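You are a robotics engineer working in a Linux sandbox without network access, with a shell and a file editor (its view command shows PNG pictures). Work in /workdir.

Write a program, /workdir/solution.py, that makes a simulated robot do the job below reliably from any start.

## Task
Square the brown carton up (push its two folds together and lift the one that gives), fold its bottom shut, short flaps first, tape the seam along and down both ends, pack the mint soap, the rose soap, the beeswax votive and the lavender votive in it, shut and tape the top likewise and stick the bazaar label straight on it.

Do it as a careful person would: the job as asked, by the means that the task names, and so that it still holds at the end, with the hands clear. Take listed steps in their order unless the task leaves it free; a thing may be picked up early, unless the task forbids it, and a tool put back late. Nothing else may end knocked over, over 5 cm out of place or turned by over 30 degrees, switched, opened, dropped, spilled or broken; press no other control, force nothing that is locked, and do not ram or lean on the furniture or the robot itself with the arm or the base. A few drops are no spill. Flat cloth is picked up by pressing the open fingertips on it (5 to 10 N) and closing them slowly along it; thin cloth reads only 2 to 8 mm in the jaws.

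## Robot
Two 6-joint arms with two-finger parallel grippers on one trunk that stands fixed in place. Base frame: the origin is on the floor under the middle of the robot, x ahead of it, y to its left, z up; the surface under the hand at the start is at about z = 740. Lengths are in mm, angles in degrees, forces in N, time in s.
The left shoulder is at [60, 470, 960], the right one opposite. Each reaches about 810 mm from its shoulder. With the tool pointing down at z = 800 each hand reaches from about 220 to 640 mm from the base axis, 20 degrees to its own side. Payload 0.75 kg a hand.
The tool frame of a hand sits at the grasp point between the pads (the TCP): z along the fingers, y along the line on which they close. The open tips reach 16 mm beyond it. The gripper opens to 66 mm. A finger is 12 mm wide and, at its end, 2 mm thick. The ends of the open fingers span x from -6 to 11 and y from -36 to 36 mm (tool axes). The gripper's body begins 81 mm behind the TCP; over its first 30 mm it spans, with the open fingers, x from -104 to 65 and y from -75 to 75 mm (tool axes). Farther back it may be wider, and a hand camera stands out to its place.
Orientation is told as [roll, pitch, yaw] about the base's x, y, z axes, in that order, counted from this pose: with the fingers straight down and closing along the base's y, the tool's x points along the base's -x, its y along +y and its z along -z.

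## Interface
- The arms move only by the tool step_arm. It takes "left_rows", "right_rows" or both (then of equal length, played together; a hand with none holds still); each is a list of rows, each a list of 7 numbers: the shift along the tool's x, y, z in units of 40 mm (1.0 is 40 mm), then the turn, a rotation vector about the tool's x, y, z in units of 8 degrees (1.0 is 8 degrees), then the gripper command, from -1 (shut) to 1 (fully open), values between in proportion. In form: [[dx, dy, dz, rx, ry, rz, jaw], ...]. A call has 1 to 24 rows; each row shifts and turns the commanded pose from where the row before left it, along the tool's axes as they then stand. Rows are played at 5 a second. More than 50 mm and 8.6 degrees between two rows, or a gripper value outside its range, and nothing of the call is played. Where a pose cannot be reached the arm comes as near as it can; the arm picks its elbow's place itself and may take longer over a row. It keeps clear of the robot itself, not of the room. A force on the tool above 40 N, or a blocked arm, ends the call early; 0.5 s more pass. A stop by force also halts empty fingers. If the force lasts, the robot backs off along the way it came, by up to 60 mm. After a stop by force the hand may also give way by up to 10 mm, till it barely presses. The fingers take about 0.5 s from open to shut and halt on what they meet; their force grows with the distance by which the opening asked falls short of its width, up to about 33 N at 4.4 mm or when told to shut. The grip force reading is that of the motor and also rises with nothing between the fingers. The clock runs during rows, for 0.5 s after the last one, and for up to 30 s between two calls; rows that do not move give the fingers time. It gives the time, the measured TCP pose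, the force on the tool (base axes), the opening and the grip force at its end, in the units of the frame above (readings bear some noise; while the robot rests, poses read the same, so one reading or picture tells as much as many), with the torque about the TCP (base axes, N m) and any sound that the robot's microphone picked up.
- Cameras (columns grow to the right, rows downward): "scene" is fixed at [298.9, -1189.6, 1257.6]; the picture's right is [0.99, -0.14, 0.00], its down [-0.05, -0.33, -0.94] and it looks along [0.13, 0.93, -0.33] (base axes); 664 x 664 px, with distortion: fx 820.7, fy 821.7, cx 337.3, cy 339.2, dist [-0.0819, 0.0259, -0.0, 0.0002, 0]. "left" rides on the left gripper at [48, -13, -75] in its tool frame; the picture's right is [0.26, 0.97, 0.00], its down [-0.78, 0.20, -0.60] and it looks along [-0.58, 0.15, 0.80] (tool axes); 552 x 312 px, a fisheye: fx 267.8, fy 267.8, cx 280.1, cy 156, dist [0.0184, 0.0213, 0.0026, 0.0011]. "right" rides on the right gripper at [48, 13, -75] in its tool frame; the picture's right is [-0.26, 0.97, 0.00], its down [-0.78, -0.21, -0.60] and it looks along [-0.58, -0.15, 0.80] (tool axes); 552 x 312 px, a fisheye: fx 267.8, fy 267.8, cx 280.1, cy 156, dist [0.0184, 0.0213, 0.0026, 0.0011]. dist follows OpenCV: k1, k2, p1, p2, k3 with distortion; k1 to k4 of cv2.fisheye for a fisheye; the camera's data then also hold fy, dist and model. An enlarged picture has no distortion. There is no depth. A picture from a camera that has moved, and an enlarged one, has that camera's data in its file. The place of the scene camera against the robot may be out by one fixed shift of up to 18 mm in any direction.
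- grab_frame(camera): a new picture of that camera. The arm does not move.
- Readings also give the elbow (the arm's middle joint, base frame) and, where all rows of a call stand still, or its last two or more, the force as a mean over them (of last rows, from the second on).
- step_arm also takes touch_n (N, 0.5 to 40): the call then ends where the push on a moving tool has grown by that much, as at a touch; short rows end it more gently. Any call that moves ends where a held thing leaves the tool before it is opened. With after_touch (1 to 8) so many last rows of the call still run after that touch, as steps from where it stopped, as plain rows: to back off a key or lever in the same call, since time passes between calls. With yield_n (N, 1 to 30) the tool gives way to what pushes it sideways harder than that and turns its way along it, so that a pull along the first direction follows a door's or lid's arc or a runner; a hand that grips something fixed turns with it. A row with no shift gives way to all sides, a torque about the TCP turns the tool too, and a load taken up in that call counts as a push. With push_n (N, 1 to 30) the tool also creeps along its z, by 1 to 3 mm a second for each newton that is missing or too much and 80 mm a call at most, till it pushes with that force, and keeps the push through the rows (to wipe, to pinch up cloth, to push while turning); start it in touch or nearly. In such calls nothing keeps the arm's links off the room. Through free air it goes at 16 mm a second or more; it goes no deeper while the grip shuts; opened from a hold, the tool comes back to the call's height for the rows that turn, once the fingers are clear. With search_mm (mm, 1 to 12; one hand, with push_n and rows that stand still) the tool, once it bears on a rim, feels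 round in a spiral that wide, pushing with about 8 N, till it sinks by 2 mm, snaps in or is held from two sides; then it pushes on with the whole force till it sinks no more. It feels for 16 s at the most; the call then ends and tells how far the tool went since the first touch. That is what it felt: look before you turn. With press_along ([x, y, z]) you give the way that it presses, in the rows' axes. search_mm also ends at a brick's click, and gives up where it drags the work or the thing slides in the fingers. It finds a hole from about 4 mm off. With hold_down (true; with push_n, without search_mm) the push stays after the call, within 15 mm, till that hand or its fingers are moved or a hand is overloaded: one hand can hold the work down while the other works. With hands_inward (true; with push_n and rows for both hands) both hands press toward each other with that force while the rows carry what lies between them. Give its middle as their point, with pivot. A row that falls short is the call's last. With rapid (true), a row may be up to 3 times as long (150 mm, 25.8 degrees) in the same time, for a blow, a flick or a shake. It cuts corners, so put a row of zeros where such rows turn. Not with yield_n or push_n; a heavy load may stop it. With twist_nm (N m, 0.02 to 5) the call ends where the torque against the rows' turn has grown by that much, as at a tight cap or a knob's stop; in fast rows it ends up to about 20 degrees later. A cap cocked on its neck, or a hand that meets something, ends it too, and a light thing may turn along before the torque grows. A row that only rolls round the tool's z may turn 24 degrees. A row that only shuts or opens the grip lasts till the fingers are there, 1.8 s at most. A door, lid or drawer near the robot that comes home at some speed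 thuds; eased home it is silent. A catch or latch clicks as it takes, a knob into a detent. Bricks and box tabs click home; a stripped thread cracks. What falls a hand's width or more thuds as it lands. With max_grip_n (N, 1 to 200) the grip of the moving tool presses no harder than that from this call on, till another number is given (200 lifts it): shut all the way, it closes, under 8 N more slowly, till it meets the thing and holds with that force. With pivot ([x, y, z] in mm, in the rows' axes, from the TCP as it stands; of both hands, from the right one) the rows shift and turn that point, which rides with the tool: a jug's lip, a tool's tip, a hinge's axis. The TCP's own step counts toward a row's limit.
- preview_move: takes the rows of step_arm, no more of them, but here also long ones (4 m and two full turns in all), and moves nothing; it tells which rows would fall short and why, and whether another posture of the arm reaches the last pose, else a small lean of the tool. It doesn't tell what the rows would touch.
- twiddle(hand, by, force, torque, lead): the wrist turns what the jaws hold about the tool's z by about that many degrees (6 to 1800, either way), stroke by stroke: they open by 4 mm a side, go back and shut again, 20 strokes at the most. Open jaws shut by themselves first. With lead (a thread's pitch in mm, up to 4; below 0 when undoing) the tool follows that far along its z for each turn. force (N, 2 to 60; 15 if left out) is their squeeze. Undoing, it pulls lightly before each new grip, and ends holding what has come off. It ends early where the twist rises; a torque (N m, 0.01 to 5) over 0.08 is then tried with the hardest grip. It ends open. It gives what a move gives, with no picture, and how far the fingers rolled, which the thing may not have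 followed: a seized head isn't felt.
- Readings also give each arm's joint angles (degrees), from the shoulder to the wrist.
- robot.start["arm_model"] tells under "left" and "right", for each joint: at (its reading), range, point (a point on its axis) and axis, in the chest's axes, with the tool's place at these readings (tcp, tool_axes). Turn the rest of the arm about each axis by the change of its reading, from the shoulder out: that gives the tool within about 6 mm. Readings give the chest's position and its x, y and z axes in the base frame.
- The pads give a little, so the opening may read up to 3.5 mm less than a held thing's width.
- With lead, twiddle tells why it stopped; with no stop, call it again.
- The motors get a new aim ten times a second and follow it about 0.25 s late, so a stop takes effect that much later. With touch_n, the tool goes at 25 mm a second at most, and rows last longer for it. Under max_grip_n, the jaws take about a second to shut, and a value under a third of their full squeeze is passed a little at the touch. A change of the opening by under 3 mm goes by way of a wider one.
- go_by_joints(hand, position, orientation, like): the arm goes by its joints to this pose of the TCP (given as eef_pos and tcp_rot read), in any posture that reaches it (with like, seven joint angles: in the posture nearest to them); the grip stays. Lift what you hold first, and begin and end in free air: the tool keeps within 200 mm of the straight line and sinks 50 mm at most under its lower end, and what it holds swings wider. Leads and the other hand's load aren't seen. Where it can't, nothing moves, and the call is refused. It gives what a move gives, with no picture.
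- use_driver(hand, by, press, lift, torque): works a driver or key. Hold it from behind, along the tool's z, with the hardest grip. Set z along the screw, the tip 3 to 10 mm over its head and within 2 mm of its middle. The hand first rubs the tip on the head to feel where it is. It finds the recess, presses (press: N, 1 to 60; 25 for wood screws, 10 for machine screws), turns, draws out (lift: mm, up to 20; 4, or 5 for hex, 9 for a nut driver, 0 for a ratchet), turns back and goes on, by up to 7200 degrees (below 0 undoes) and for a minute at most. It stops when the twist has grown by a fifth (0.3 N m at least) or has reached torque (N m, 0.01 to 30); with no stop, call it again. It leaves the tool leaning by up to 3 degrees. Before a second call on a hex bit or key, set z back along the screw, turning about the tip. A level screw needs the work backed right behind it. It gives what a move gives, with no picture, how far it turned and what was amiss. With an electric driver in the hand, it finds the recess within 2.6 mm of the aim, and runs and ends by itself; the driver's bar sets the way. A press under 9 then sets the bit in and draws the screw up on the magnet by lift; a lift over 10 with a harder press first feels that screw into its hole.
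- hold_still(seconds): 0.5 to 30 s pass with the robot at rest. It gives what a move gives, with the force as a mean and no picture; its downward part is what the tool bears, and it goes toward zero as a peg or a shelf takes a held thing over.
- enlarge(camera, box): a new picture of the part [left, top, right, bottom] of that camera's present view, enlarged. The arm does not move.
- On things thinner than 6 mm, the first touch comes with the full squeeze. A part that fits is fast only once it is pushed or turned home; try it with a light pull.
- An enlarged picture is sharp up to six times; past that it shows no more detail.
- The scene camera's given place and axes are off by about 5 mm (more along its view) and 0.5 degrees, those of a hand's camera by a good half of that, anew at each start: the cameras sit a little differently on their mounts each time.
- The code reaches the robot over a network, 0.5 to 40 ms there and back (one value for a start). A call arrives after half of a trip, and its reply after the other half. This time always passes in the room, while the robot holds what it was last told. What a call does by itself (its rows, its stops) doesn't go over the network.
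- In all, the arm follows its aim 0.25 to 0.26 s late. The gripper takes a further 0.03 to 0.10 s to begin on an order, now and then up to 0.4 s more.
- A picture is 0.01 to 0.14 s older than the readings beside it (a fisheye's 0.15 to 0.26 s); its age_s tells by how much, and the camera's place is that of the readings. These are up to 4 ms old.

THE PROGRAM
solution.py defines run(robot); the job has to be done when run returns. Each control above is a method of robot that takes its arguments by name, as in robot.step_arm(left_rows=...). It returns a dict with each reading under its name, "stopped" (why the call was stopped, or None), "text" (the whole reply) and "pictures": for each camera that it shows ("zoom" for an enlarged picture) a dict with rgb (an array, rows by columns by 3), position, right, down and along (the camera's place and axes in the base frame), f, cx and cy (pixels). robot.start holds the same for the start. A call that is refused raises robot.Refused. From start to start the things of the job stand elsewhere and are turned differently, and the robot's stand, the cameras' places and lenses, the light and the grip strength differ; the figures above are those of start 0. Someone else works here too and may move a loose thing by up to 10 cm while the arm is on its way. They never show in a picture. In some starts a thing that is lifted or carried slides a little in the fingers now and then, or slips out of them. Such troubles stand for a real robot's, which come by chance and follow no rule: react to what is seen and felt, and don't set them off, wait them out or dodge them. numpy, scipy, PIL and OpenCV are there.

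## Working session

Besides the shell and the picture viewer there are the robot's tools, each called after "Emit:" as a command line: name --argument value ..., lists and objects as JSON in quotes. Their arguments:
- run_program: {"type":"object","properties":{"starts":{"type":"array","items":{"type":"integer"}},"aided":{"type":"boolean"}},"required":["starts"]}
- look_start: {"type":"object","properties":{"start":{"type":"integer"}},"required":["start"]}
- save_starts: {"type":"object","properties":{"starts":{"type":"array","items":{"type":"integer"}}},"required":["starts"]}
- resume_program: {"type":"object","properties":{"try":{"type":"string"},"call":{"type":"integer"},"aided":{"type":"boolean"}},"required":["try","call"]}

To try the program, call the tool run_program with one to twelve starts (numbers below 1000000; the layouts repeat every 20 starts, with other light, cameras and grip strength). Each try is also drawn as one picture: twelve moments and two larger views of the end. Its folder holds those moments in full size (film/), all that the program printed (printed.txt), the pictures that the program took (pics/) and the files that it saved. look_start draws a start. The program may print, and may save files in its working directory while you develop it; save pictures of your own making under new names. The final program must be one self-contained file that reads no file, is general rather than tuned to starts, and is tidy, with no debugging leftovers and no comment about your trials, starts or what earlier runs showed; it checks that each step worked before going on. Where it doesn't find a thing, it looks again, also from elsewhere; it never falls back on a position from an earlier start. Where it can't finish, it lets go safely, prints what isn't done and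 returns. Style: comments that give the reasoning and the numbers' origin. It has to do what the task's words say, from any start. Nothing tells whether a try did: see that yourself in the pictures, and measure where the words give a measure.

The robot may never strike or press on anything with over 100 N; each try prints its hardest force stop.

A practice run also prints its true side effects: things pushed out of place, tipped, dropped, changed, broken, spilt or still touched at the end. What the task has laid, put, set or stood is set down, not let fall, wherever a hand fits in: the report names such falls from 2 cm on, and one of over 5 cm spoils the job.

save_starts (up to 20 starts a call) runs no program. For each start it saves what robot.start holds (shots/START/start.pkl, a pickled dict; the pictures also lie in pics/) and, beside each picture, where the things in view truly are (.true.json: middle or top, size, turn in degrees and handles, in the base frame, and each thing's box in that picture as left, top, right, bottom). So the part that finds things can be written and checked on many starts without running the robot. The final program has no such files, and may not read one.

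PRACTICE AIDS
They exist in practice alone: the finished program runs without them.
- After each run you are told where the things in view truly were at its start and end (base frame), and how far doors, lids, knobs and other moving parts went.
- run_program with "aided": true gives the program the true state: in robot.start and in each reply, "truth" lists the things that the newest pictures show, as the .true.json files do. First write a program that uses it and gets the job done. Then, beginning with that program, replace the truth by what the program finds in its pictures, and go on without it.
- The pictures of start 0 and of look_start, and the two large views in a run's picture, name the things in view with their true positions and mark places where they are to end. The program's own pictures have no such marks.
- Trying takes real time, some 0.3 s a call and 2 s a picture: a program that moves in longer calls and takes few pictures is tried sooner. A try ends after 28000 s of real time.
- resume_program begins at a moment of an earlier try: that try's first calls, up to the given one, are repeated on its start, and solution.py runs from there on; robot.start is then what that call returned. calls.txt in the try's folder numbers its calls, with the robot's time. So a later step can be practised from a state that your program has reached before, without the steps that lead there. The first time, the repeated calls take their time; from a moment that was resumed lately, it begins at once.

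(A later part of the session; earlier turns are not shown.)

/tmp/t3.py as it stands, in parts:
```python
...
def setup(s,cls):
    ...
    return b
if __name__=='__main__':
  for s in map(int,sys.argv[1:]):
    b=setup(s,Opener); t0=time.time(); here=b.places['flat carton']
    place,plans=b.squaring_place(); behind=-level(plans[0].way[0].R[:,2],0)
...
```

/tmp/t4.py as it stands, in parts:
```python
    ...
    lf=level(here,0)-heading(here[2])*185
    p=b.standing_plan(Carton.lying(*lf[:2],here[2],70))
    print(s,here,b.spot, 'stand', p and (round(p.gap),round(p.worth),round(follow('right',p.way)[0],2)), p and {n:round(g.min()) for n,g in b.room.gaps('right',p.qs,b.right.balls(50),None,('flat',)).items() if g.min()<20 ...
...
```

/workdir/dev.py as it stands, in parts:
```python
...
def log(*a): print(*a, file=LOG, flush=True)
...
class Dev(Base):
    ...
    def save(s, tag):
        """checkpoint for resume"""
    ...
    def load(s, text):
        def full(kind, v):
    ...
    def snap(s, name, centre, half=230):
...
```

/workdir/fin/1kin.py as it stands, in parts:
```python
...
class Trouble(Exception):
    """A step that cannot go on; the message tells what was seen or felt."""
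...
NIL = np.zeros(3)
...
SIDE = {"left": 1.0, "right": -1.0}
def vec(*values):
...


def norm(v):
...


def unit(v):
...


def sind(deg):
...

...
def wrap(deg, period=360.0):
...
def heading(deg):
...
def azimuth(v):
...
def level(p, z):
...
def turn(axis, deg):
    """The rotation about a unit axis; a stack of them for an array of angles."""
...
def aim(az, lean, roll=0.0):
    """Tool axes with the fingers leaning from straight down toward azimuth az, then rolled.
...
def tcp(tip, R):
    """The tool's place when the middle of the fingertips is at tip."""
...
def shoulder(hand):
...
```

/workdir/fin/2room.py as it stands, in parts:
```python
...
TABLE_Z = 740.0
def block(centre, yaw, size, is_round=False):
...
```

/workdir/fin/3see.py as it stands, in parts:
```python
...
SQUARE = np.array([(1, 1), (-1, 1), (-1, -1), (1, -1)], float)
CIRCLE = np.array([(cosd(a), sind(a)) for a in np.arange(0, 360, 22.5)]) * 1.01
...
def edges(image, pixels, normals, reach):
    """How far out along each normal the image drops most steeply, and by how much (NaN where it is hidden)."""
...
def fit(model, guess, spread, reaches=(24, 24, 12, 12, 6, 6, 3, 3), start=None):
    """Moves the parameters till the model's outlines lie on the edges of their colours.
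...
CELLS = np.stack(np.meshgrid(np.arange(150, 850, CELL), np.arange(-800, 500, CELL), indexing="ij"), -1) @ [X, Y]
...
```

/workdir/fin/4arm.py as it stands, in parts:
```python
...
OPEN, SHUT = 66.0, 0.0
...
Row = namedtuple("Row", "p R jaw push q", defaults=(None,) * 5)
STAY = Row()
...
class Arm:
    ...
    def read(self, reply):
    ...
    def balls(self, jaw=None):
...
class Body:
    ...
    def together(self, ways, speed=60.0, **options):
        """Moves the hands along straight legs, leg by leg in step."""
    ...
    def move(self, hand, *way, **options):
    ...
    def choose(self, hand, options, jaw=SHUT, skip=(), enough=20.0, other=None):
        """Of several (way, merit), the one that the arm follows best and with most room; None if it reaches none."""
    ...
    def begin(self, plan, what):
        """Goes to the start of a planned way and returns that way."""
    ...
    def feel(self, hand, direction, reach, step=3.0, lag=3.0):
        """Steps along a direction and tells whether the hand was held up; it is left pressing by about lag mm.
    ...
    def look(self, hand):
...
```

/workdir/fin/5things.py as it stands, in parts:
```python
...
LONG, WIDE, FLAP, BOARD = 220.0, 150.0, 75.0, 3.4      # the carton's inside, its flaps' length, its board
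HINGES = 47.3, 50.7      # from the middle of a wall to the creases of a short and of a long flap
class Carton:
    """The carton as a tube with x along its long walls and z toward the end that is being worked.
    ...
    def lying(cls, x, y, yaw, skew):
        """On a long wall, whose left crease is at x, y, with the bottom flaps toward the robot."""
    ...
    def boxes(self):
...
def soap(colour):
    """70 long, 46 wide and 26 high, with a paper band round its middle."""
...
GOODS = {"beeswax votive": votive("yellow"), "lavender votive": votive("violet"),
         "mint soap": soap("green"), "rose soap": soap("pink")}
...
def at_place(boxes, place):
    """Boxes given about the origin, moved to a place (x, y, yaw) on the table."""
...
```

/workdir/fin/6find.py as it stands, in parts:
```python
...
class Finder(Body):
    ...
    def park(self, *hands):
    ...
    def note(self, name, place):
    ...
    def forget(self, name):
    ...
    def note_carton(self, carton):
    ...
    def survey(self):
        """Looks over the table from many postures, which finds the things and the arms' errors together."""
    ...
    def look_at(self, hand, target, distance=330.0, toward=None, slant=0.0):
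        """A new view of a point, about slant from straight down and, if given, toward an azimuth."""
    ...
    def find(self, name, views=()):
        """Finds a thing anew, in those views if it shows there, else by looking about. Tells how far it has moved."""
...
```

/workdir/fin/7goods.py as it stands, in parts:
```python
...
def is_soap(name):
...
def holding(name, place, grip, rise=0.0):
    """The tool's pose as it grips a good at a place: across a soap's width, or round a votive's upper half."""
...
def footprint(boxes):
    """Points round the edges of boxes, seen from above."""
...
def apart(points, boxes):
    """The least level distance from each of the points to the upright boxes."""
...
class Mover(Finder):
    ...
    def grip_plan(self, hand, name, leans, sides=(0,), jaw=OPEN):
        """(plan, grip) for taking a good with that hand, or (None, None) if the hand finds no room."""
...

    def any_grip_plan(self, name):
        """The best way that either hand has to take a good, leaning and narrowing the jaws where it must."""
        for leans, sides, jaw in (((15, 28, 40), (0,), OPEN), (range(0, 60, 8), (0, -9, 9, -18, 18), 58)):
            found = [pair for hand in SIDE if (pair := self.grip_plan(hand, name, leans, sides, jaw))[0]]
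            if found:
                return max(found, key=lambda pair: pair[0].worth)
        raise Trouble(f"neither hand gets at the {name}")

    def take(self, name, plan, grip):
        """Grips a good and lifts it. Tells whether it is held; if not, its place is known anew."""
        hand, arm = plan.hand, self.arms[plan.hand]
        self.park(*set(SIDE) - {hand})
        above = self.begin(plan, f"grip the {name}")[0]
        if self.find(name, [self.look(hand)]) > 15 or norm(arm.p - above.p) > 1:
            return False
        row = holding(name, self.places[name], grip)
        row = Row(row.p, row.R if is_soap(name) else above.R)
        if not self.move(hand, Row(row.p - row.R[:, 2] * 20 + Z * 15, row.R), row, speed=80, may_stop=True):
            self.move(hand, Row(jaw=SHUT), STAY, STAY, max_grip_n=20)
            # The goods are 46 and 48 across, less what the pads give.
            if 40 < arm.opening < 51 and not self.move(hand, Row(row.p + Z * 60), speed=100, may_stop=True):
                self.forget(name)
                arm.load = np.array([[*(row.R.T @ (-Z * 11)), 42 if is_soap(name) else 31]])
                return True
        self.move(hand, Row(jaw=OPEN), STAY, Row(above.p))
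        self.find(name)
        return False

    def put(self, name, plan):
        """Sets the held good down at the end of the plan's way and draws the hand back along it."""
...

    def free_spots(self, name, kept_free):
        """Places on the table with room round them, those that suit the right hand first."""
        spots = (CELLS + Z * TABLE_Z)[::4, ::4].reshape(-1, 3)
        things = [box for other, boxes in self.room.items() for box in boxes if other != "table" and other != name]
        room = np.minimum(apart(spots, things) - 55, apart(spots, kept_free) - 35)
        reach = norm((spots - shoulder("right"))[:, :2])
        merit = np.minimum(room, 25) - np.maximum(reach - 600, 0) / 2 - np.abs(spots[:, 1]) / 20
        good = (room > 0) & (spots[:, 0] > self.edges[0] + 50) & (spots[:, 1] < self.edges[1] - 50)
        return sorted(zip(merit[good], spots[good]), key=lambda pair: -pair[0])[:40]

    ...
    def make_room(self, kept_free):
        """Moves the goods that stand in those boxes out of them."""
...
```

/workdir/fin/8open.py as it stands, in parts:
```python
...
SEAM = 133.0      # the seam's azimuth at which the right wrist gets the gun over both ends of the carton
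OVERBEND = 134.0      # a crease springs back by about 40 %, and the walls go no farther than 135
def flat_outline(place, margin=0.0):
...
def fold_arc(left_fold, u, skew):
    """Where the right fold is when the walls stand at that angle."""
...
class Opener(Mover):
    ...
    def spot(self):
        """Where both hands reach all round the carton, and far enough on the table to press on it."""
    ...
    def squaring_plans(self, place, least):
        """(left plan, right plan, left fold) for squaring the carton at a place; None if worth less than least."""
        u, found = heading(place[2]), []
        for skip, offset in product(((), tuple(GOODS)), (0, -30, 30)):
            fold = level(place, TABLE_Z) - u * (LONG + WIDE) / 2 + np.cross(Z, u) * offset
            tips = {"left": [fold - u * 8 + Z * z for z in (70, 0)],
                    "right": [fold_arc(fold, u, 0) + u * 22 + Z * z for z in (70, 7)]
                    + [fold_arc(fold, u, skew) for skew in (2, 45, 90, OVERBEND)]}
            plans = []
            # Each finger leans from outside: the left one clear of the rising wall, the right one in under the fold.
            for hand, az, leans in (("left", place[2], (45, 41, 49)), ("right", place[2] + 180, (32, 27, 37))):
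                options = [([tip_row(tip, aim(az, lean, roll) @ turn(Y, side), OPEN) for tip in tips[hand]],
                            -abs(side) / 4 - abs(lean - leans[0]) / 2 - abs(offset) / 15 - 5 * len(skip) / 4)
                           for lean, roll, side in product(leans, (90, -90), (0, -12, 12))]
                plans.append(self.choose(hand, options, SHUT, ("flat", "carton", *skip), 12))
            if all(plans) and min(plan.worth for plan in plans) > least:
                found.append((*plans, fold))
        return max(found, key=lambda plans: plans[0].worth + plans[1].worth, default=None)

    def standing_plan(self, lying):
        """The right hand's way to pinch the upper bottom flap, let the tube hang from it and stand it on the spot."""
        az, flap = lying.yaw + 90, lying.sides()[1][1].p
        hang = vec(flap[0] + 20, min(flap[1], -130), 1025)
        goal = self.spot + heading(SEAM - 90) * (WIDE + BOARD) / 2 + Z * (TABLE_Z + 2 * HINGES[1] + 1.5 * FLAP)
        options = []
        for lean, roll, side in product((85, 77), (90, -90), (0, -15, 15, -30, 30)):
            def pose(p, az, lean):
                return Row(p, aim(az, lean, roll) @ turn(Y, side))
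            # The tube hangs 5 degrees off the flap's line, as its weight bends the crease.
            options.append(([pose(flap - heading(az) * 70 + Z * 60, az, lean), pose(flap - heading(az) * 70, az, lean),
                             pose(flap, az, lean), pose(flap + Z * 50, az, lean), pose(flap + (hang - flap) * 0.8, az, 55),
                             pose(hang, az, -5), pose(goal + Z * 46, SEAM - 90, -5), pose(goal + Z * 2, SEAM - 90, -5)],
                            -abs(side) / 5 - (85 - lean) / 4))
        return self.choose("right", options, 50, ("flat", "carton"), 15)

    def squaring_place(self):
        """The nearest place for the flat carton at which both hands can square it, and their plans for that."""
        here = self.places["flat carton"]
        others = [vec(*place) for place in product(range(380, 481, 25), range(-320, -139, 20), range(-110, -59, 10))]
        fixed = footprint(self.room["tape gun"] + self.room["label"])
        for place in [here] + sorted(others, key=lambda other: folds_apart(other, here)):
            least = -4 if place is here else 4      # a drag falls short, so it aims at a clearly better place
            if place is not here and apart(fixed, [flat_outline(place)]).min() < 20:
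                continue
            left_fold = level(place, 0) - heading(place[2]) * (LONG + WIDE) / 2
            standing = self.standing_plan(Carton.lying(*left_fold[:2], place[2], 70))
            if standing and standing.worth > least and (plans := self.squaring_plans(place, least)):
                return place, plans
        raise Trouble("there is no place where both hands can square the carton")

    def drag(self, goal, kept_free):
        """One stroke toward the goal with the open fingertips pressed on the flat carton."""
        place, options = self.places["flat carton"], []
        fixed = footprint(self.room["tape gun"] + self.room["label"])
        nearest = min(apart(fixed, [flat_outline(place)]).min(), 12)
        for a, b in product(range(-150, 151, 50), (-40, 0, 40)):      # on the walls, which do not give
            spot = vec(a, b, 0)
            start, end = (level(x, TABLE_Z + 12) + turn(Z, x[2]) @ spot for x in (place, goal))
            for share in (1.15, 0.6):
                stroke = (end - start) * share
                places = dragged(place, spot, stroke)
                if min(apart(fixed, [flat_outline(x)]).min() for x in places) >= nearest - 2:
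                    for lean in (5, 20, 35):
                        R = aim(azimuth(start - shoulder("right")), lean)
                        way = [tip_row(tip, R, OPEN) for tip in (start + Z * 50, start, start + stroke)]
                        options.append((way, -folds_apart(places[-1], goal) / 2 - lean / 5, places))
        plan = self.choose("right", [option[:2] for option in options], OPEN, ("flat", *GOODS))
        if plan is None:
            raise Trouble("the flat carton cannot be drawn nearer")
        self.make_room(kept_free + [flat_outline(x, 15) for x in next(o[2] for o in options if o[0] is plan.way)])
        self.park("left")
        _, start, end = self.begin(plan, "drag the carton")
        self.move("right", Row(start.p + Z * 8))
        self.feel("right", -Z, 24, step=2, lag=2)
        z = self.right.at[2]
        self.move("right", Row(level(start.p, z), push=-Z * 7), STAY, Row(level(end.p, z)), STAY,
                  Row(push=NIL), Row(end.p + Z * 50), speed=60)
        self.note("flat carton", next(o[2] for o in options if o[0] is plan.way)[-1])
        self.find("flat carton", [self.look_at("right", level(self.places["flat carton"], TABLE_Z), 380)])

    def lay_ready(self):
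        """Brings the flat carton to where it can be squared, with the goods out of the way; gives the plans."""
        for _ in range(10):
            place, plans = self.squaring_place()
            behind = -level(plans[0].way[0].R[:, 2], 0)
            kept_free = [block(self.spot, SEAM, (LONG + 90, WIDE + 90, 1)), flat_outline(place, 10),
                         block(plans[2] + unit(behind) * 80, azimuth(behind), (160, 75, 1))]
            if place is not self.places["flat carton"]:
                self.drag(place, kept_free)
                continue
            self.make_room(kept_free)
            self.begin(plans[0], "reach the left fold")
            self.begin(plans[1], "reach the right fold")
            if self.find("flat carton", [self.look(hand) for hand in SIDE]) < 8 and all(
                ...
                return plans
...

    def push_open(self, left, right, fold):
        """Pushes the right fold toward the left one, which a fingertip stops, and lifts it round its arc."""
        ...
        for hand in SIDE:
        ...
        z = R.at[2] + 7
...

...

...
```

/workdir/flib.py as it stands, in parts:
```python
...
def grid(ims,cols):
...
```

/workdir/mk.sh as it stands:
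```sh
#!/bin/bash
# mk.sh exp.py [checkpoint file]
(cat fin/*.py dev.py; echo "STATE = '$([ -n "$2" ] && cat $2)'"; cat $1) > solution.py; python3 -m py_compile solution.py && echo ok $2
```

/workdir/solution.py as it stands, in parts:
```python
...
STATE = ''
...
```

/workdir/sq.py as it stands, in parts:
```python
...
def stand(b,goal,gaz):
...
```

```bash
cd /workdir; python3 - <<'E'
s=open('fin/8open.py').read()
a=s.index('    def standing_plan'); b=s.index('    def squaring_place')
s=s[:a]+'''    def standing_plan(self, lying):
        """The right hand's way to pinch the upper bottom flap, let the tube hang from it and stand it on the spot."""
        az, hinge = lying.yaw + 90, lying.hinge(1)
        hang = vec(max(hinge[0] - 18, 350), np.clip(hinge[1], -260, -130), 990)
        goal = self.spot + heading(SEAM - 90) * (WIDE + BOARD) / 2 + Z * (TABLE_Z + 2 * HINGES[1] + FLAP)
        options = []
        for lean, roll, side in product((85, 77, 69), (90, -90), (0, -15, 15, -30, 30)):
            def pose(p, az, lean):
                return Row(p - aim(az, lean)[:, 2] * FLAP / 2, aim(az, lean, roll) @ turn(Y, side))
            # The hand comes in slanting, over the robot's stand. The hanging tube bends the crease by 5 degrees.
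            ahead = hinge - heading(az) * 68
            options.append(([pose(ahead + Z * 50, az, 66), pose(ahead - Z * 8, az, 66), pose(hinge, az, lean),
                             pose(hinge + Z * 50, az, lean), pose(hinge + (hang - hinge) * 0.8 + Z * 8, az, 55),
                             pose(hang, az, -5), pose(goal + Z * 46, SEAM - 90, -5), pose(goal + Z * 2, SEAM - 90, -5)],
                            -abs(side) / 5 - (85 - lean) / 4))
        return self.choose("right", options, 60, ("flat", "carton", *GOODS), 15)

'''+s[b:]
s=s.replace("standing_plan(Carton.lying(*left_fold[:2], place[2], 70))","standing_plan(Carton.lying(*left_fold[:2], place[2], 80))")
s=s.replace("least = -4 if place is here else 4 ","least = -9 if place is here else 2 ")
open('fin/8open.py','w').write(s)
E
sed -i 's/here\[2\],70/here[2],80/' /tmp/t4.py; python3 /tmp/t4.py 0 1 4 5 7 9 | grep stand; python3 /tmp/t3.py 0 1 2 3 4 5 6 7 8 9 13 15 19
```

```text
0 [ 463.1 -178.6  -97. ] [ 400. -195.    0.] stand (43, 9, np.float64(0.25)) {}
1 [ 372.1 -221.6  -97. ] [ 400. -195.    0.] stand (19, 7, np.float64(0.08)) {'stand': 19}
4 [ 434.3 -254.9  -81. ] [ 427.5 -195.     0. ] stand (24, -6, np.float64(0.66)) {}
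5 [ 427.3 -244.   -91. ] [ 400. -195.    0.] stand (25, 9, np.float64(0.08)) {}
7 [ 438.4 -212.6  -78. ] [ 400. -195.    0.] stand (24, 9, np.float64(0.08)) {}
9 [ 349.1 -317.1  -87. ] [ 400. -195.    0.] stand (15, 6, np.float64(0.25)) {'stand': 15}
0 [ 463.1 -178.6  -97. ] -> same [(2, -2), (19, 9)] ['rose soap'] 0.4
      bees l (28, 0, -150) 29 11   0.1
      lave l (32, -18, -75) 11 2   1.5
      mint l (28, 0, -90) 23 11   0.0
      rose l (15, 0, -90) 17 7  [(np.float64(3.0), array([ 310., -440.,  740.]))] 0.0
1 [ 372.1 -221.6  -97. ] -> same [(13, 4), (17, 4)] ['beeswax votive', 'lavender votive', 'mint soap'] 0.5
      bees l (28, 0, 135) 20 11 direct [(np.float64(-6.0), array([ 430., -620.,  740.]))] 0.2
      lave l (28, 0, -105) 28 11 direct [(np.float64(-6.0), array([ 430., -620.,  740.]))] 0.1
      mint l (15, 0, -90) 23 8  [(np.float64(22.0), array([290.,  60., 740.]))] 0.0
      rose r (16, 18, -90) 14 1   0.1
2 [ 463.4 -211.1 -109. ] -> same [(12, 1), (19, 4)] ['beeswax votive'] 0.3
      bees l (28, 0, 60) 29 11  [(np.float64(2.0), array([ 350., -460.,  740.]))] 0.2
      lave l (24, 18, -75) 9 1   1.8
      mint l (28, 0, -90) 23 8   0.0
      rose l (28, 0, 90) 23 11   0.0
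3 [ 490.1 -291.8  -56. ] -> [ 480. -300.  -70.] [(13, 5), (12, 4)] [] 5.5
      bees l (28, 0, -30) 15 11 direct  0.2
      lave l (28, 0, 150) 29 11 direct  0.2
      mint r (28, 0, 90) 19 11 direct  0.0
      rose r (40, 0, -90) 9 4 direct  0.0
4 [ 434.3 -254.9  -81. ] -> same [(13, 3), (8, 0)] ['mint soap'] 0.8
      bees l (28, 0, -165) 29 11   0.2
      lave r (28, 0, -135) 29 10 direct  0.2
      mint l (28, 0, 90) 23 11 direct [(np.float64(-6.0), array([ 490., -620.,  740.]))] 0.0
      neither hand gets at the rose soap
5 [ 427.3 -244.   -91. ] -> same [(13, 4), (15, 2)] ['beeswax votive'] 0.5
      bees l (28, 0, 0) 29 11 direct [(np.float64(-1.0), array([ 290., -520.,  740.]))] 0.2
      lave r (28, 0, 15) 29 11 direct  0.2
      mint l (28, 0, -90) 23 11 direct  0.0
      rose l (28, 0, 90) 13 10   0.0
6 [ 460. -275.  -90.] -> same [(13, 4), (19, 4)] ['lavender votive', 'mint soap'] 0.5
      bees l (28, 0, 60) 29 11 direct  0.2
      lave l (28, 0, -120) 29 11 direct [(np.float64(5.499999999999986), array([350.,  40., 740.]))] 0.2
      mint r (28, 0, 90) 2 0 direct [(np.float64(-2.850905060737759), array([ 350., -540.,  740.]))] 0.0
      rose l (28, 0, -90) 23 11   0.0
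7 [ 438.4 -212.6  -78. ] -> same [(8, -8), (13, 7)] ['mint soap'] 0.7
      bees l (28, 0, 45) 29 11   0.2
      lave r (28, 0, -135) 29 11 direct  0.2
      mint l (28, 0, 90) 23 11  [(np.float64(-5.0), array([ 350., -600.,  740.]))] 0.0
      rose l (15, 0, -90) 3 -1   0.0
8 [ 486.3 -193.   -65. ] -> same [(13, -6), (5, -6)] ['beeswax votive'] 0.7
      bees l (28, 0, 75) 29 11 direct [(np.float64(-2.0), array([ 390., -540.,  740.]))] 0.1
      lave l (28, 0, 120) 20 11   0.1
      mint l (15, 0, -90) 23 1   0.0
      rose l (28, 0, 90) 23 11   0.0
9 [ 349.1 -317.1  -87. ] -> same [(13, 3), (10, 4)] ['lavender votive', 'mint soap'] 0.6
      bees l (28, 0, -75) 29 11 direct  0.2
      lave l (28, 0, -90) 23 11 direct [(np.float64(-0.08260190810426593), array([450., -20., 740.]))] 0.2
      mint l (28, 0, 90) 12 11 direct [(np.float64(-0.08260190810426593), array([450., -20., 740.]))] 0.0
      rose l (28, 0, -90) 23 11   0.0
13 [ 460. -125.  -90.] -> same [(11, 9), (18, 8)] ['beeswax votive', 'mint soap'] 0.5
      bees l (28, 0, -165) 28 11 direct [(np.float64(1.3773488937706873), array([ 350., -400.,  740.]))] 0.2
      neither hand gets at the lavender votive
      mint l (28, 0, 90) 21 11  [(np.float64(1.3773488937706873), array([ 350., -400.,  740.]))] 0.0
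      rose l (15, 0, 90) 23 8   0.0
15 [ 463.8 -312.1  -34. ] -> [ 430. -320.  -80.] [(13, 3), (15, 4)] ['mint soap', 'rose soap'] 25.4
      bees l (28, 0, 135) 29 11 direct  0.2
      lave l (28, 0, 165) 29 11 direct  0.2
      mint l (28, 0, 90) 23 11 direct [(np.float64(-10.0), array([ 530., -700.,  740.]))] 0.0
      rose l (28, 0, 90) 7 6 direct [(np.float64(3.862983490930006), array([290.,  20., 740.]))] 0.0
19 [ 500.4 -295.6 -105. ] -> [ 455. -280.  -90.] [(13, 4), (19, 4)] ['lavender votive', 'mint soap'] 5.8
      bees l (28, 0, 105) 29 11 direct  0.2
      lave l (28, 0, -165) 18 11 direct [(np.float64(-2.0), array([ 350., -540.,  740.]))] 0.2
      mint r (15, 0, -90) 23 8 direct [(np.float64(-2.0), array([ 350., -540.,  740.]))] 0.0
      rose l (28, 0, 90) 23 11   0.0
```

```bash
cd /workdir; cat > /tmp/t5.py <<'E'
exec(open('/tmp/t3.py').read().split("if __name__")[0])
def top(b,extra=(),pts=(),title=''):
    k=.42; im=np.full((int(620*k),int(1150*k),3),255,np.uint8)
    P=lambda p:(int((400-p[1])*k),int((780-p[0])*k))
    cv2.rectangle(im,P((b.edges[0],b.edges[1])),P((900,-900)),(225,225,225),-1)
    col={'flat':(60,120,180),'tape':(0,0,220),'labe':(0,0,0),'bees':(0,200,230),'lave':(200,80,150),'mint':(80,200,80),'rose':(160,130,255),'cart':(60,120,180)}
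    def poly(box,c,t):
        q=(CIRCLE if box.round else SQUARE)*box.half[:2]; q=box.p+q@box.R.T[:2]
        (cv2.polylines(im,[np.array([P(a) for a in q])],True,c,1) if t else cv2.fillPoly(im,[np.array([P(a) for a in q])],c))
    for n,bs in b.room.items():
        if n[:4] in col:
            for x in bs: poly(x if n[:4]!='flat' else flat_outline(b.places[n]),col[n[:4]],0)
    for x in extra: poly(x,(255,0,0),1)
    for p in pts: cv2.circle(im,P(p),2,(0,120,0),-1)
    for h in SIDE: cv2.circle(im,P(shoulder(h)),int(620*k),(160,160,160),1)
    cv2.putText(im,title,(3,15),0,.5,0,1); return im
if __name__=='__main__':
  ims=[]
  for s in (0,1,2,3,4,5,6,7,8,9,13,15):
    b=setup(s,Opener); pl=b.squaring_plans(b.places['flat carton'],-100); kf=[block(b.spot,SEAM,(LONG+90,WIDE+90,1))]
    if pl: behind=-level(pl[0].way[0].R[:,2],0); kf+=[block(pl[2]+unit(behind)*80,azimuth(behind),(160,75,1))]
    ims.append(top(b,kf,[p for _,p in b.free_spots('mint soap',kf)],str(s)))
  grid(ims,3)
E
python3 /tmp/t5.py
```

```text
(no output)
```

View /workdir/pics/a.png

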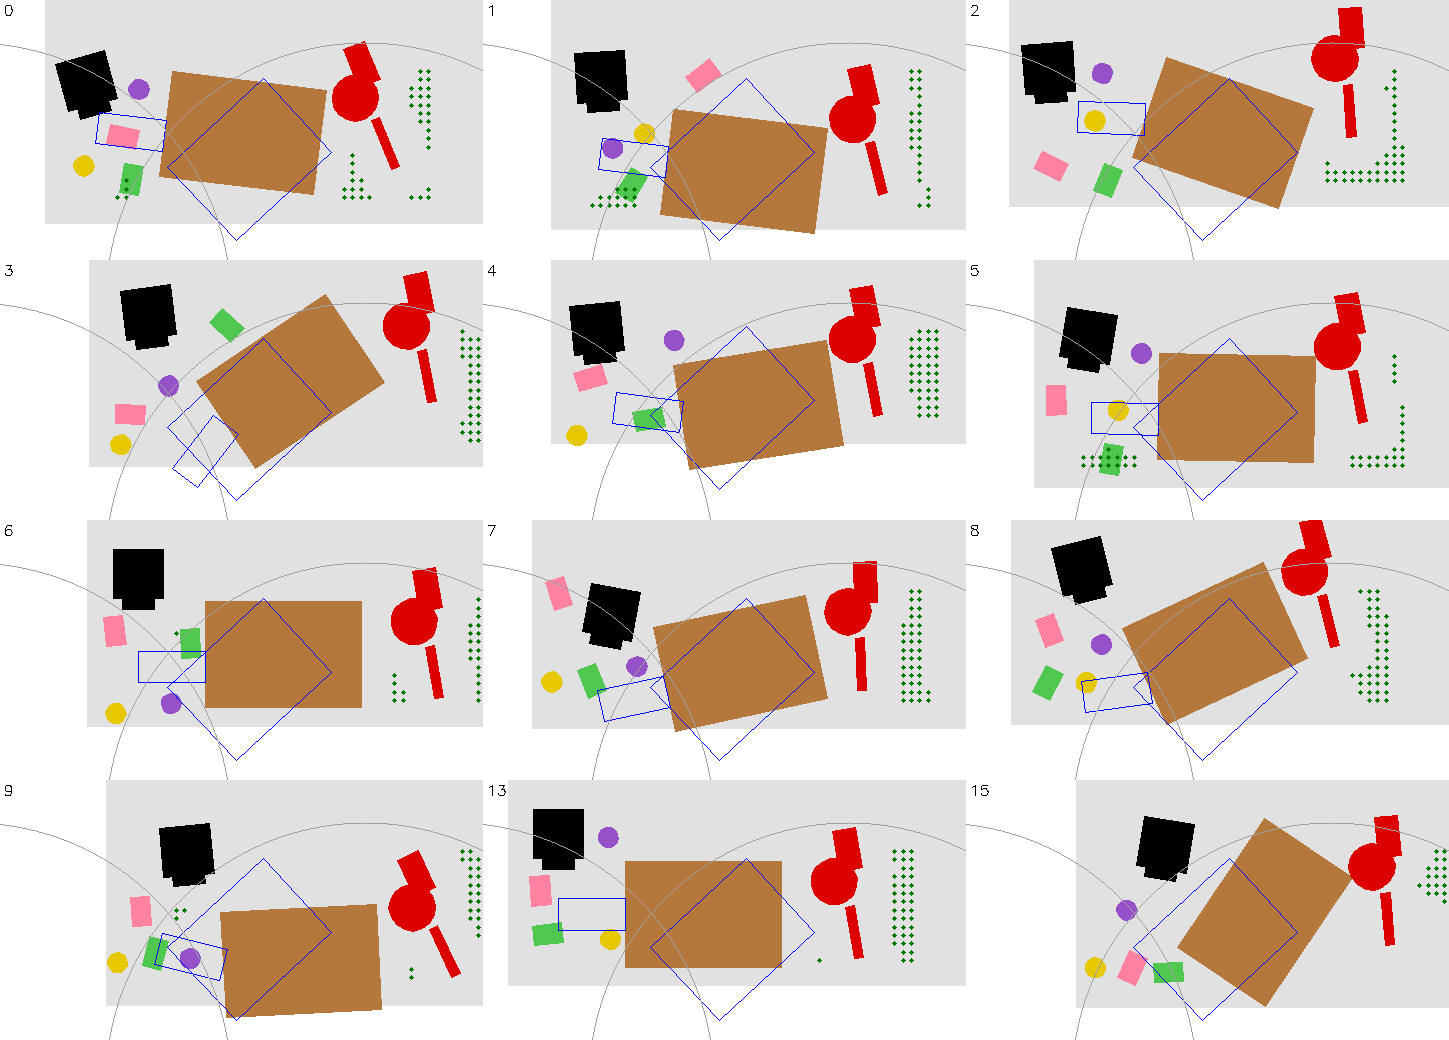

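```bash
cd /workdir; python3 - <<'E'
s=open('fin/7goods.py').read()
a=s.index('    def free_spots'); 
s=s[:a]+'''    def free_spots(self, hand, name, kept_free):
        """(merit, spot) for places on the table in that hand's reach, best where they suit the right hand too."""
        spots = (CELLS + Z * TABLE_Z)[::3, ::3].reshape(-1, 3)
        things = [box for other, boxes in self.room.items() for box in boxes if other not in ("table", name)]
        room = np.minimum(apart(spots, things) - 45, apart(spots, kept_free) - 30)
        reach = {each: norm((spots - shoulder(each))[:, :2]) for each in SIDE}
        merit = np.minimum(room, 30) - np.clip(reach["right"] - 590, 0, 80) / 3 - np.abs(spots[:, 1]) / 20
        good = (room > 0) & (reach[hand] < 630) & (spots[:, 0] > self.edges[0] + 42) & (spots[:, 1] < self.edges[1] - 42)
        return sorted(zip(merit[good], spots[good]), key=lambda pair: -pair[0])[:25]

    def setting_plan(self, hand, name, grip, kept_free):
        """(plan, place) for setting a good down outside those boxes, or (None, None)."""
        options = []
        for (merit, spot), az in product(self.free_spots(hand, name, kept_free), range(-180, 180, 20)):
            place = vec(*spot[:2], az - grip.turn)
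            # The right hand reaches farthest straight out from its shoulder, and must point along a soap.
            askew = abs(wrap(az - azimuth(spot - shoulder("right")), 180)) * is_soap(name)
            if apart(footprint(at_place(GOODS[name].solid, place)), kept_free).min() > 3:
                options.append(([holding(name, place, grip, 60), holding(name, place, grip)], merit - askew / 4, place))
        plan = self.choose(hand, [option[:2] for option in options], 58, (name,), 10)
        return plan, plan and next(place for way, _, place in options if way is plan.way)

    def relocate(self, name, kept_free):
        """Sets a good down outside those boxes."""
        for _ in range(4):
            for plan, grip in self.grip_plans(name):
                setting, place = self.setting_plan(plan.hand, name, grip, kept_free)
                if setting and setting.gap > 0:
                    break
            else:
                raise Trouble(f"no way is found to move the {name}")
            if self.take(name, plan, grip):
                self.put(name, setting)
                self.note(name, place)
                self.find(name, [self.look(plan.hand)])
                return
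        raise Trouble(f"the {name} could not be taken")

    def in_the_way(self, boxes, plans=()):
        """The goods that stand in those boxes or would be brushed by a hand that follows one of the plans."""
        gaps = [self.room.gaps(plan.hand, plan.qs, self.arms[plan.hand].balls(SHUT)) for plan in plans]
        return [name for name in GOODS if name in self.places
                and (apart(footprint(self.room[name]), boxes).min() < 0 or any(each[name].min() < 3 for each in gaps))]
'''
a=s.index('    def any_grip_plan'); b=s.index('    def take')
s=s[:a]+'''    def grip_plans(self, name):
        """The hands' ways to take a good, best first; then those that lean oddly and narrow the jaws."""
        for leans, sides, jaw in (((15, 28, 40), (0,), OPEN), (range(-24, 64, 8), (0, -9, 9, -18, 18), 58)):
            found = [pair for hand in SIDE if (pair := self.grip_plan(hand, name, leans, sides, jaw))[0]]
            yield from sorted(found, key=lambda pair: -pair[0].worth)

'''+s[b:]
open('fin/7goods.py','w').write(s)
s=open('fin/8open.py').read()
s=s.replace('("left", place[2], (45, 41, 49))','("left", place[2], (33, 28, 39, 45))')
s=s.replace('''        self.make_room(kept_free + [flat_outline(x, 15) for x in next(o[2] for o in options if o[0] is plan.way)])
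''','''        places = next(places for way, _, places in options if way is plan.way)
        swept = [flat_outline(x, 10) for x in places]
        for name in self.in_the_way(swept, [plan]):
            self.relocate(name, swept + kept_free)
''').replace('''self.note("flat carton", next(o[2] for o in options if o[0] is plan.way)[-1])''','''self.note("flat carton", places[-1])''')
s=s.replace('''            kept_free = [block(self.spot, SEAM, (LONG + 90, WIDE + 90, 1)), flat_outline(place, 10),
                         block(plans[2] + unit(behind) * 80, azimuth(behind), (160, 75, 1))]
''','''            kept_free = [block(self.spot, SEAM, (LONG + 70, WIDE + 70, 1)), flat_outline(place, 10),
                         block(plans[2] + unit(behind) * 40, azimuth(behind), (80, 70, 1))]
''').replace('''            self.make_room(kept_free)
''','''            for name in self.in_the_way(kept_free[:1], plans[:2]):
                self.relocate(name, kept_free)
''')
a=s.index('    def push_open')
s=s[:a]+'''    def push_open(self, left, right, fold, skew):
        """Pushes the right fold toward the left one, which a fingertip stops, and lifts it round its arc."""
        u, L, R = heading(self.places["flat carton"][2]), self.left, self.right
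        self.together({"left": [Row(jaw=SHUT), Row(left.way[1].p + Z * 14)],
                       "right": [Row(jaw=SHUT), Row(right.way[1].p + Z * 7)]})
        for hand in SIDE:
            if not self.feel(hand, -Z, 30, step=2, lag=2):
                raise Trouble(f"the {hand} hand does not feel the table beside the carton")
        # 7 mm up, the fingertip meets the fold in the notch between its two boards.
        z = R.at[2] + 7 + WIDE * (sind(skew) - sind(2))
        self.move("right", Row(level(R.p, z + 5)), Row(level(R.p, z)), speed=40)
        if skew > 8:      # a fold that is already up gives way unfelt
            start = level(tcp(fold, R.R), z - WIDE * sind(skew))
        elif self.feel("right", -u, 60, step=4):
            start = level(R.at, z) - fold_arc(NIL, u, skew)
        else:
            raise Trouble("the right hand does not feel the carton's fold")

        def arc(skew, below=0.0):
            return fold_arc(start, u, skew) - Z * below

        # The fold needs 13 N to give at first and hardly any once it is half up.
        for skews, force in (((skew, 12), 5), ((12,), 13), ((16, 20), 7), ((30, 40), 4), ((50, 60), 1), ((70,), 0)):
            if skews[-1] > skew:
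                push = unit(arc(skews[-1]) - L.p) * force
                way = [Row(push=-push)] + [Row(arc(each)) for each in skews if each >= skew] + [STAY]
                self.together({"left": [Row(push=0.7 * push)] * len(way), "right": way})
        self.move("left", Row(L.p + Z * 8 - u * 5), Row(L.p - u * 60 + Z * 90), speed=80)
        there = np.linspace(90, OVERBEND, 6)
        self.move("right", Row(arc(80, 1)), *(Row(arc(each, 2)) for each in there), STAY,
                  *(Row(arc(each, 1.5)) for each in there[::-1]), Row(arc(90, -40)), speed=50)

    def stand_up(self):
        """Stands the squared tube on the spot, bottom flaps up."""
        self.park("left")
        way = self.begin(self.standing_plan(self.carton), "pinch the carton's flap")
        self.move("right", Row(jaw=60), *way[1:3], speed=100)
        self.move("right", Row(jaw=SHUT), STAY, STAY, max_grip_n=200)
        self.move("right", *way[3:7], speed=100)
        self.move("right", way[7], speed=40)
        self.move("right", Row(jaw=40), STAY, Row(way[7].p + Z * 84))
'''
open('fin/8open.py','w').write(s)
E
cat > /tmp/t3b.py <<'E'
exec(open('/tmp/t3.py').read().split("if __name__")[0])
for s in map(int,sys.argv[1:]):
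    b=setup(s,Opener); t0=time.time(); here=b.places['flat carton']
    place,plans=b.squaring_place(); behind=-level(plans[0].way[0].R[:,2],0)
    kf=[block(b.spot,SEAM,(LONG+70,WIDE+70,1)),flat_outline(place,10),block(plans[2]+unit(behind)*40,azimuth(behind),(80,70,1))]
    conf=b.in_the_way(kf[:1],plans[:2])
    print(s,here,'->',place if place is not here else 'same',[(round(p.gap),round(p.worth),round(math.degrees(math.acos(-p.way[0].R[2,2])))) for p in plans[:2]],conf,round(time.time()-t0,1))
    for n in conf:
        t0=time.time()
        for p,g in b.grip_plans(n):
            se,pl=b.setting_plan(p.hand,n,g,kf); print('     ',n[:4],p.hand[0],tuple(g),round(p.gap),se and (round(se.gap),round(se.worth)),pl,round(time.time()-t0,1))
            if se and se.gap>0: b.note(n,pl); break
E
python3 /tmp/t3b.py 0 1 2 3 4 5 6 7 8 9 13 15 19
```

```text
0 [ 463.1 -178.6  -97. ] -> same [(12, 7, 28), (19, 9, 32)] [] 0.6
1 [ 372.1 -221.6  -97. ] -> same [(13, 9, 28), (17, 9, 27)] [] 0.6
2 [ 463.4 -211.1 -109. ] -> same [(13, 3, 30), (19, 9, 32)] [] 0.3
3 [ 490.1 -291.8  -56. ] -> [ 480. -300.  -70.] [(13, 9, 33), (12, 4, 29)] [] 5.4
4 [ 434.3 -254.9  -81. ] -> same [(13, 6, 33), (8, 0, 27)] ['mint soap'] 0.8
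      mint l (28, 0, 90) 23 (23, 21) [ 390.   70. -210.] 0.3
5 [ 427.3 -244.   -91. ] -> same [(14, 8, 28), (15, 9, 27)] [] 0.6
6 [ 460. -275.  -90.] -> same [(12, 4, 35), (19, 9, 32)] [] 0.5
7 [ 438.4 -212.6  -78. ] -> same [(14, 5, 28), (13, 7, 27)] [] 0.8
8 [ 486.3 -193.   -65. ] -> same [(11, 4, 35), (5, -1, 27)] [] 0.6
9 [ 349.1 -317.1  -87. ] -> same [(12, 6, 28), (16, 9, 32)] ['lavender votive'] 0.5
      lave l (28, 0, -90) 23 (23, 20) [450. -20.  30.] 0.3
13 [ 460. -125.  -90.] -> same [(13, 11, 33), (18, 8, 34)] [] 0.6
15 [ 463.8 -312.1  -34. ] -> [ 455. -260.  -60.] [(12, 5, 35), (9, 3, 27)] ['mint soap'] 6.9
      mint l (28, 0, 90) 23 (23, 7) [ 285.  -50. -210.] 0.1
19 [ 500.4 -295.6 -105. ] -> [ 480. -280.  -90.] [(13, 3, 30), (19, 9, 32)] ['mint soap'] 5.4
      mint r (15, 0, -90) 23 (23, 13) [345.  10. 150.] 0.4
```

```bash
cd /workdir; sed -i "s/^Base = .*/Base = [c for c in list(globals().values()) if isinstance(c, type) and issubclass(c, Body)][-1]/" dev.py
cat >> dev.py <<'E'
    def tell(s, tag=''):
        T = s.truth; g = lambda n, k='now': T.get('brown carton ' + n, {}).get(k, np.nan)
        log(f'[{s.n}] t={s.t:.0f} {tag} | inside', np.array(g('inside', 'centre')), g('inside', 'yaw'), 'tilt', g('inside', 'tilt'), 'walls', [g(n + ' wall') for n in ('left', 'right', 'back')],
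            'bottom', [g(n + ' bottom flap') for n in ('left', 'right', 'front', 'back')], 'top', [g(n + ' top flap') for n in ('left', 'right', 'front', 'back')])
def guarded(f):
    def run(robot):
        b = Dev(robot)
        if STATE: b.load(STATE)
        try: f(b)
        except Trouble as e: log(f'[{b.n}] TROUBLE', b.stage, e); b.snap('trouble', vec(420, -200, 820), 380)
        except Exception: import traceback; log(traceback.format_exc()[-900:])
    return run
E
cat > exp.py <<'E'
@guarded
def run(b):
    b.survey(); b.save('survey'); b.stage='ready'
    plans=b.lay_ready(); log(b.places['flat carton']); b.save('ready'); b.stage='push'
    b.push_open(*plans,2); b.stage='lying'
    pl=b.places['flat carton']; b.forget('flat carton'); c=Carton.lying(*plans[2][:2],pl[2],80)
    lf=level(pl,0)-heading(pl[2])*185; c=Carton.lying(*lf[:2],pl[2],80); b.note_carton(c)
    views=[b.look_at('left',c.p,380,slant=45),b.look_at('right',c.p,380,toward=30,slant=50)]; b.tell('squared'); b.snap('sq',c.p,300)
    f=fit(lambda x:[(v,'card',Carton.lying(*x).boxes(),[]) for v in views],(*lf[:2],pl[2],80),(15,15,6,15)); log('lying',f.x,round(f.share,2),f.count,f.doubt,'guess',lf)
    b.note_carton(Carton.lying(*f.x)); b.save('lying'); b.stage='stand'
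    b.stand_up()
    c=Carton(b.spot+Z*865.7,turn(Z,SEAM),90); b.note_carton(c); b.stage='standing'
    for hand,toward,slant in (('right',60,45),('right',0,20),('right',120,60),('left',-60,45),('left',-20,60),('left',-80,25)):
        if hand=='left': b.park('right')
        b.look_at(hand,c.p+Z*40,330,toward,slant)
    b.tell('stands'); b.snap('st',c.p,300); b.save('stands')
E
./mk.sh exp.py
```

```text
ok
```

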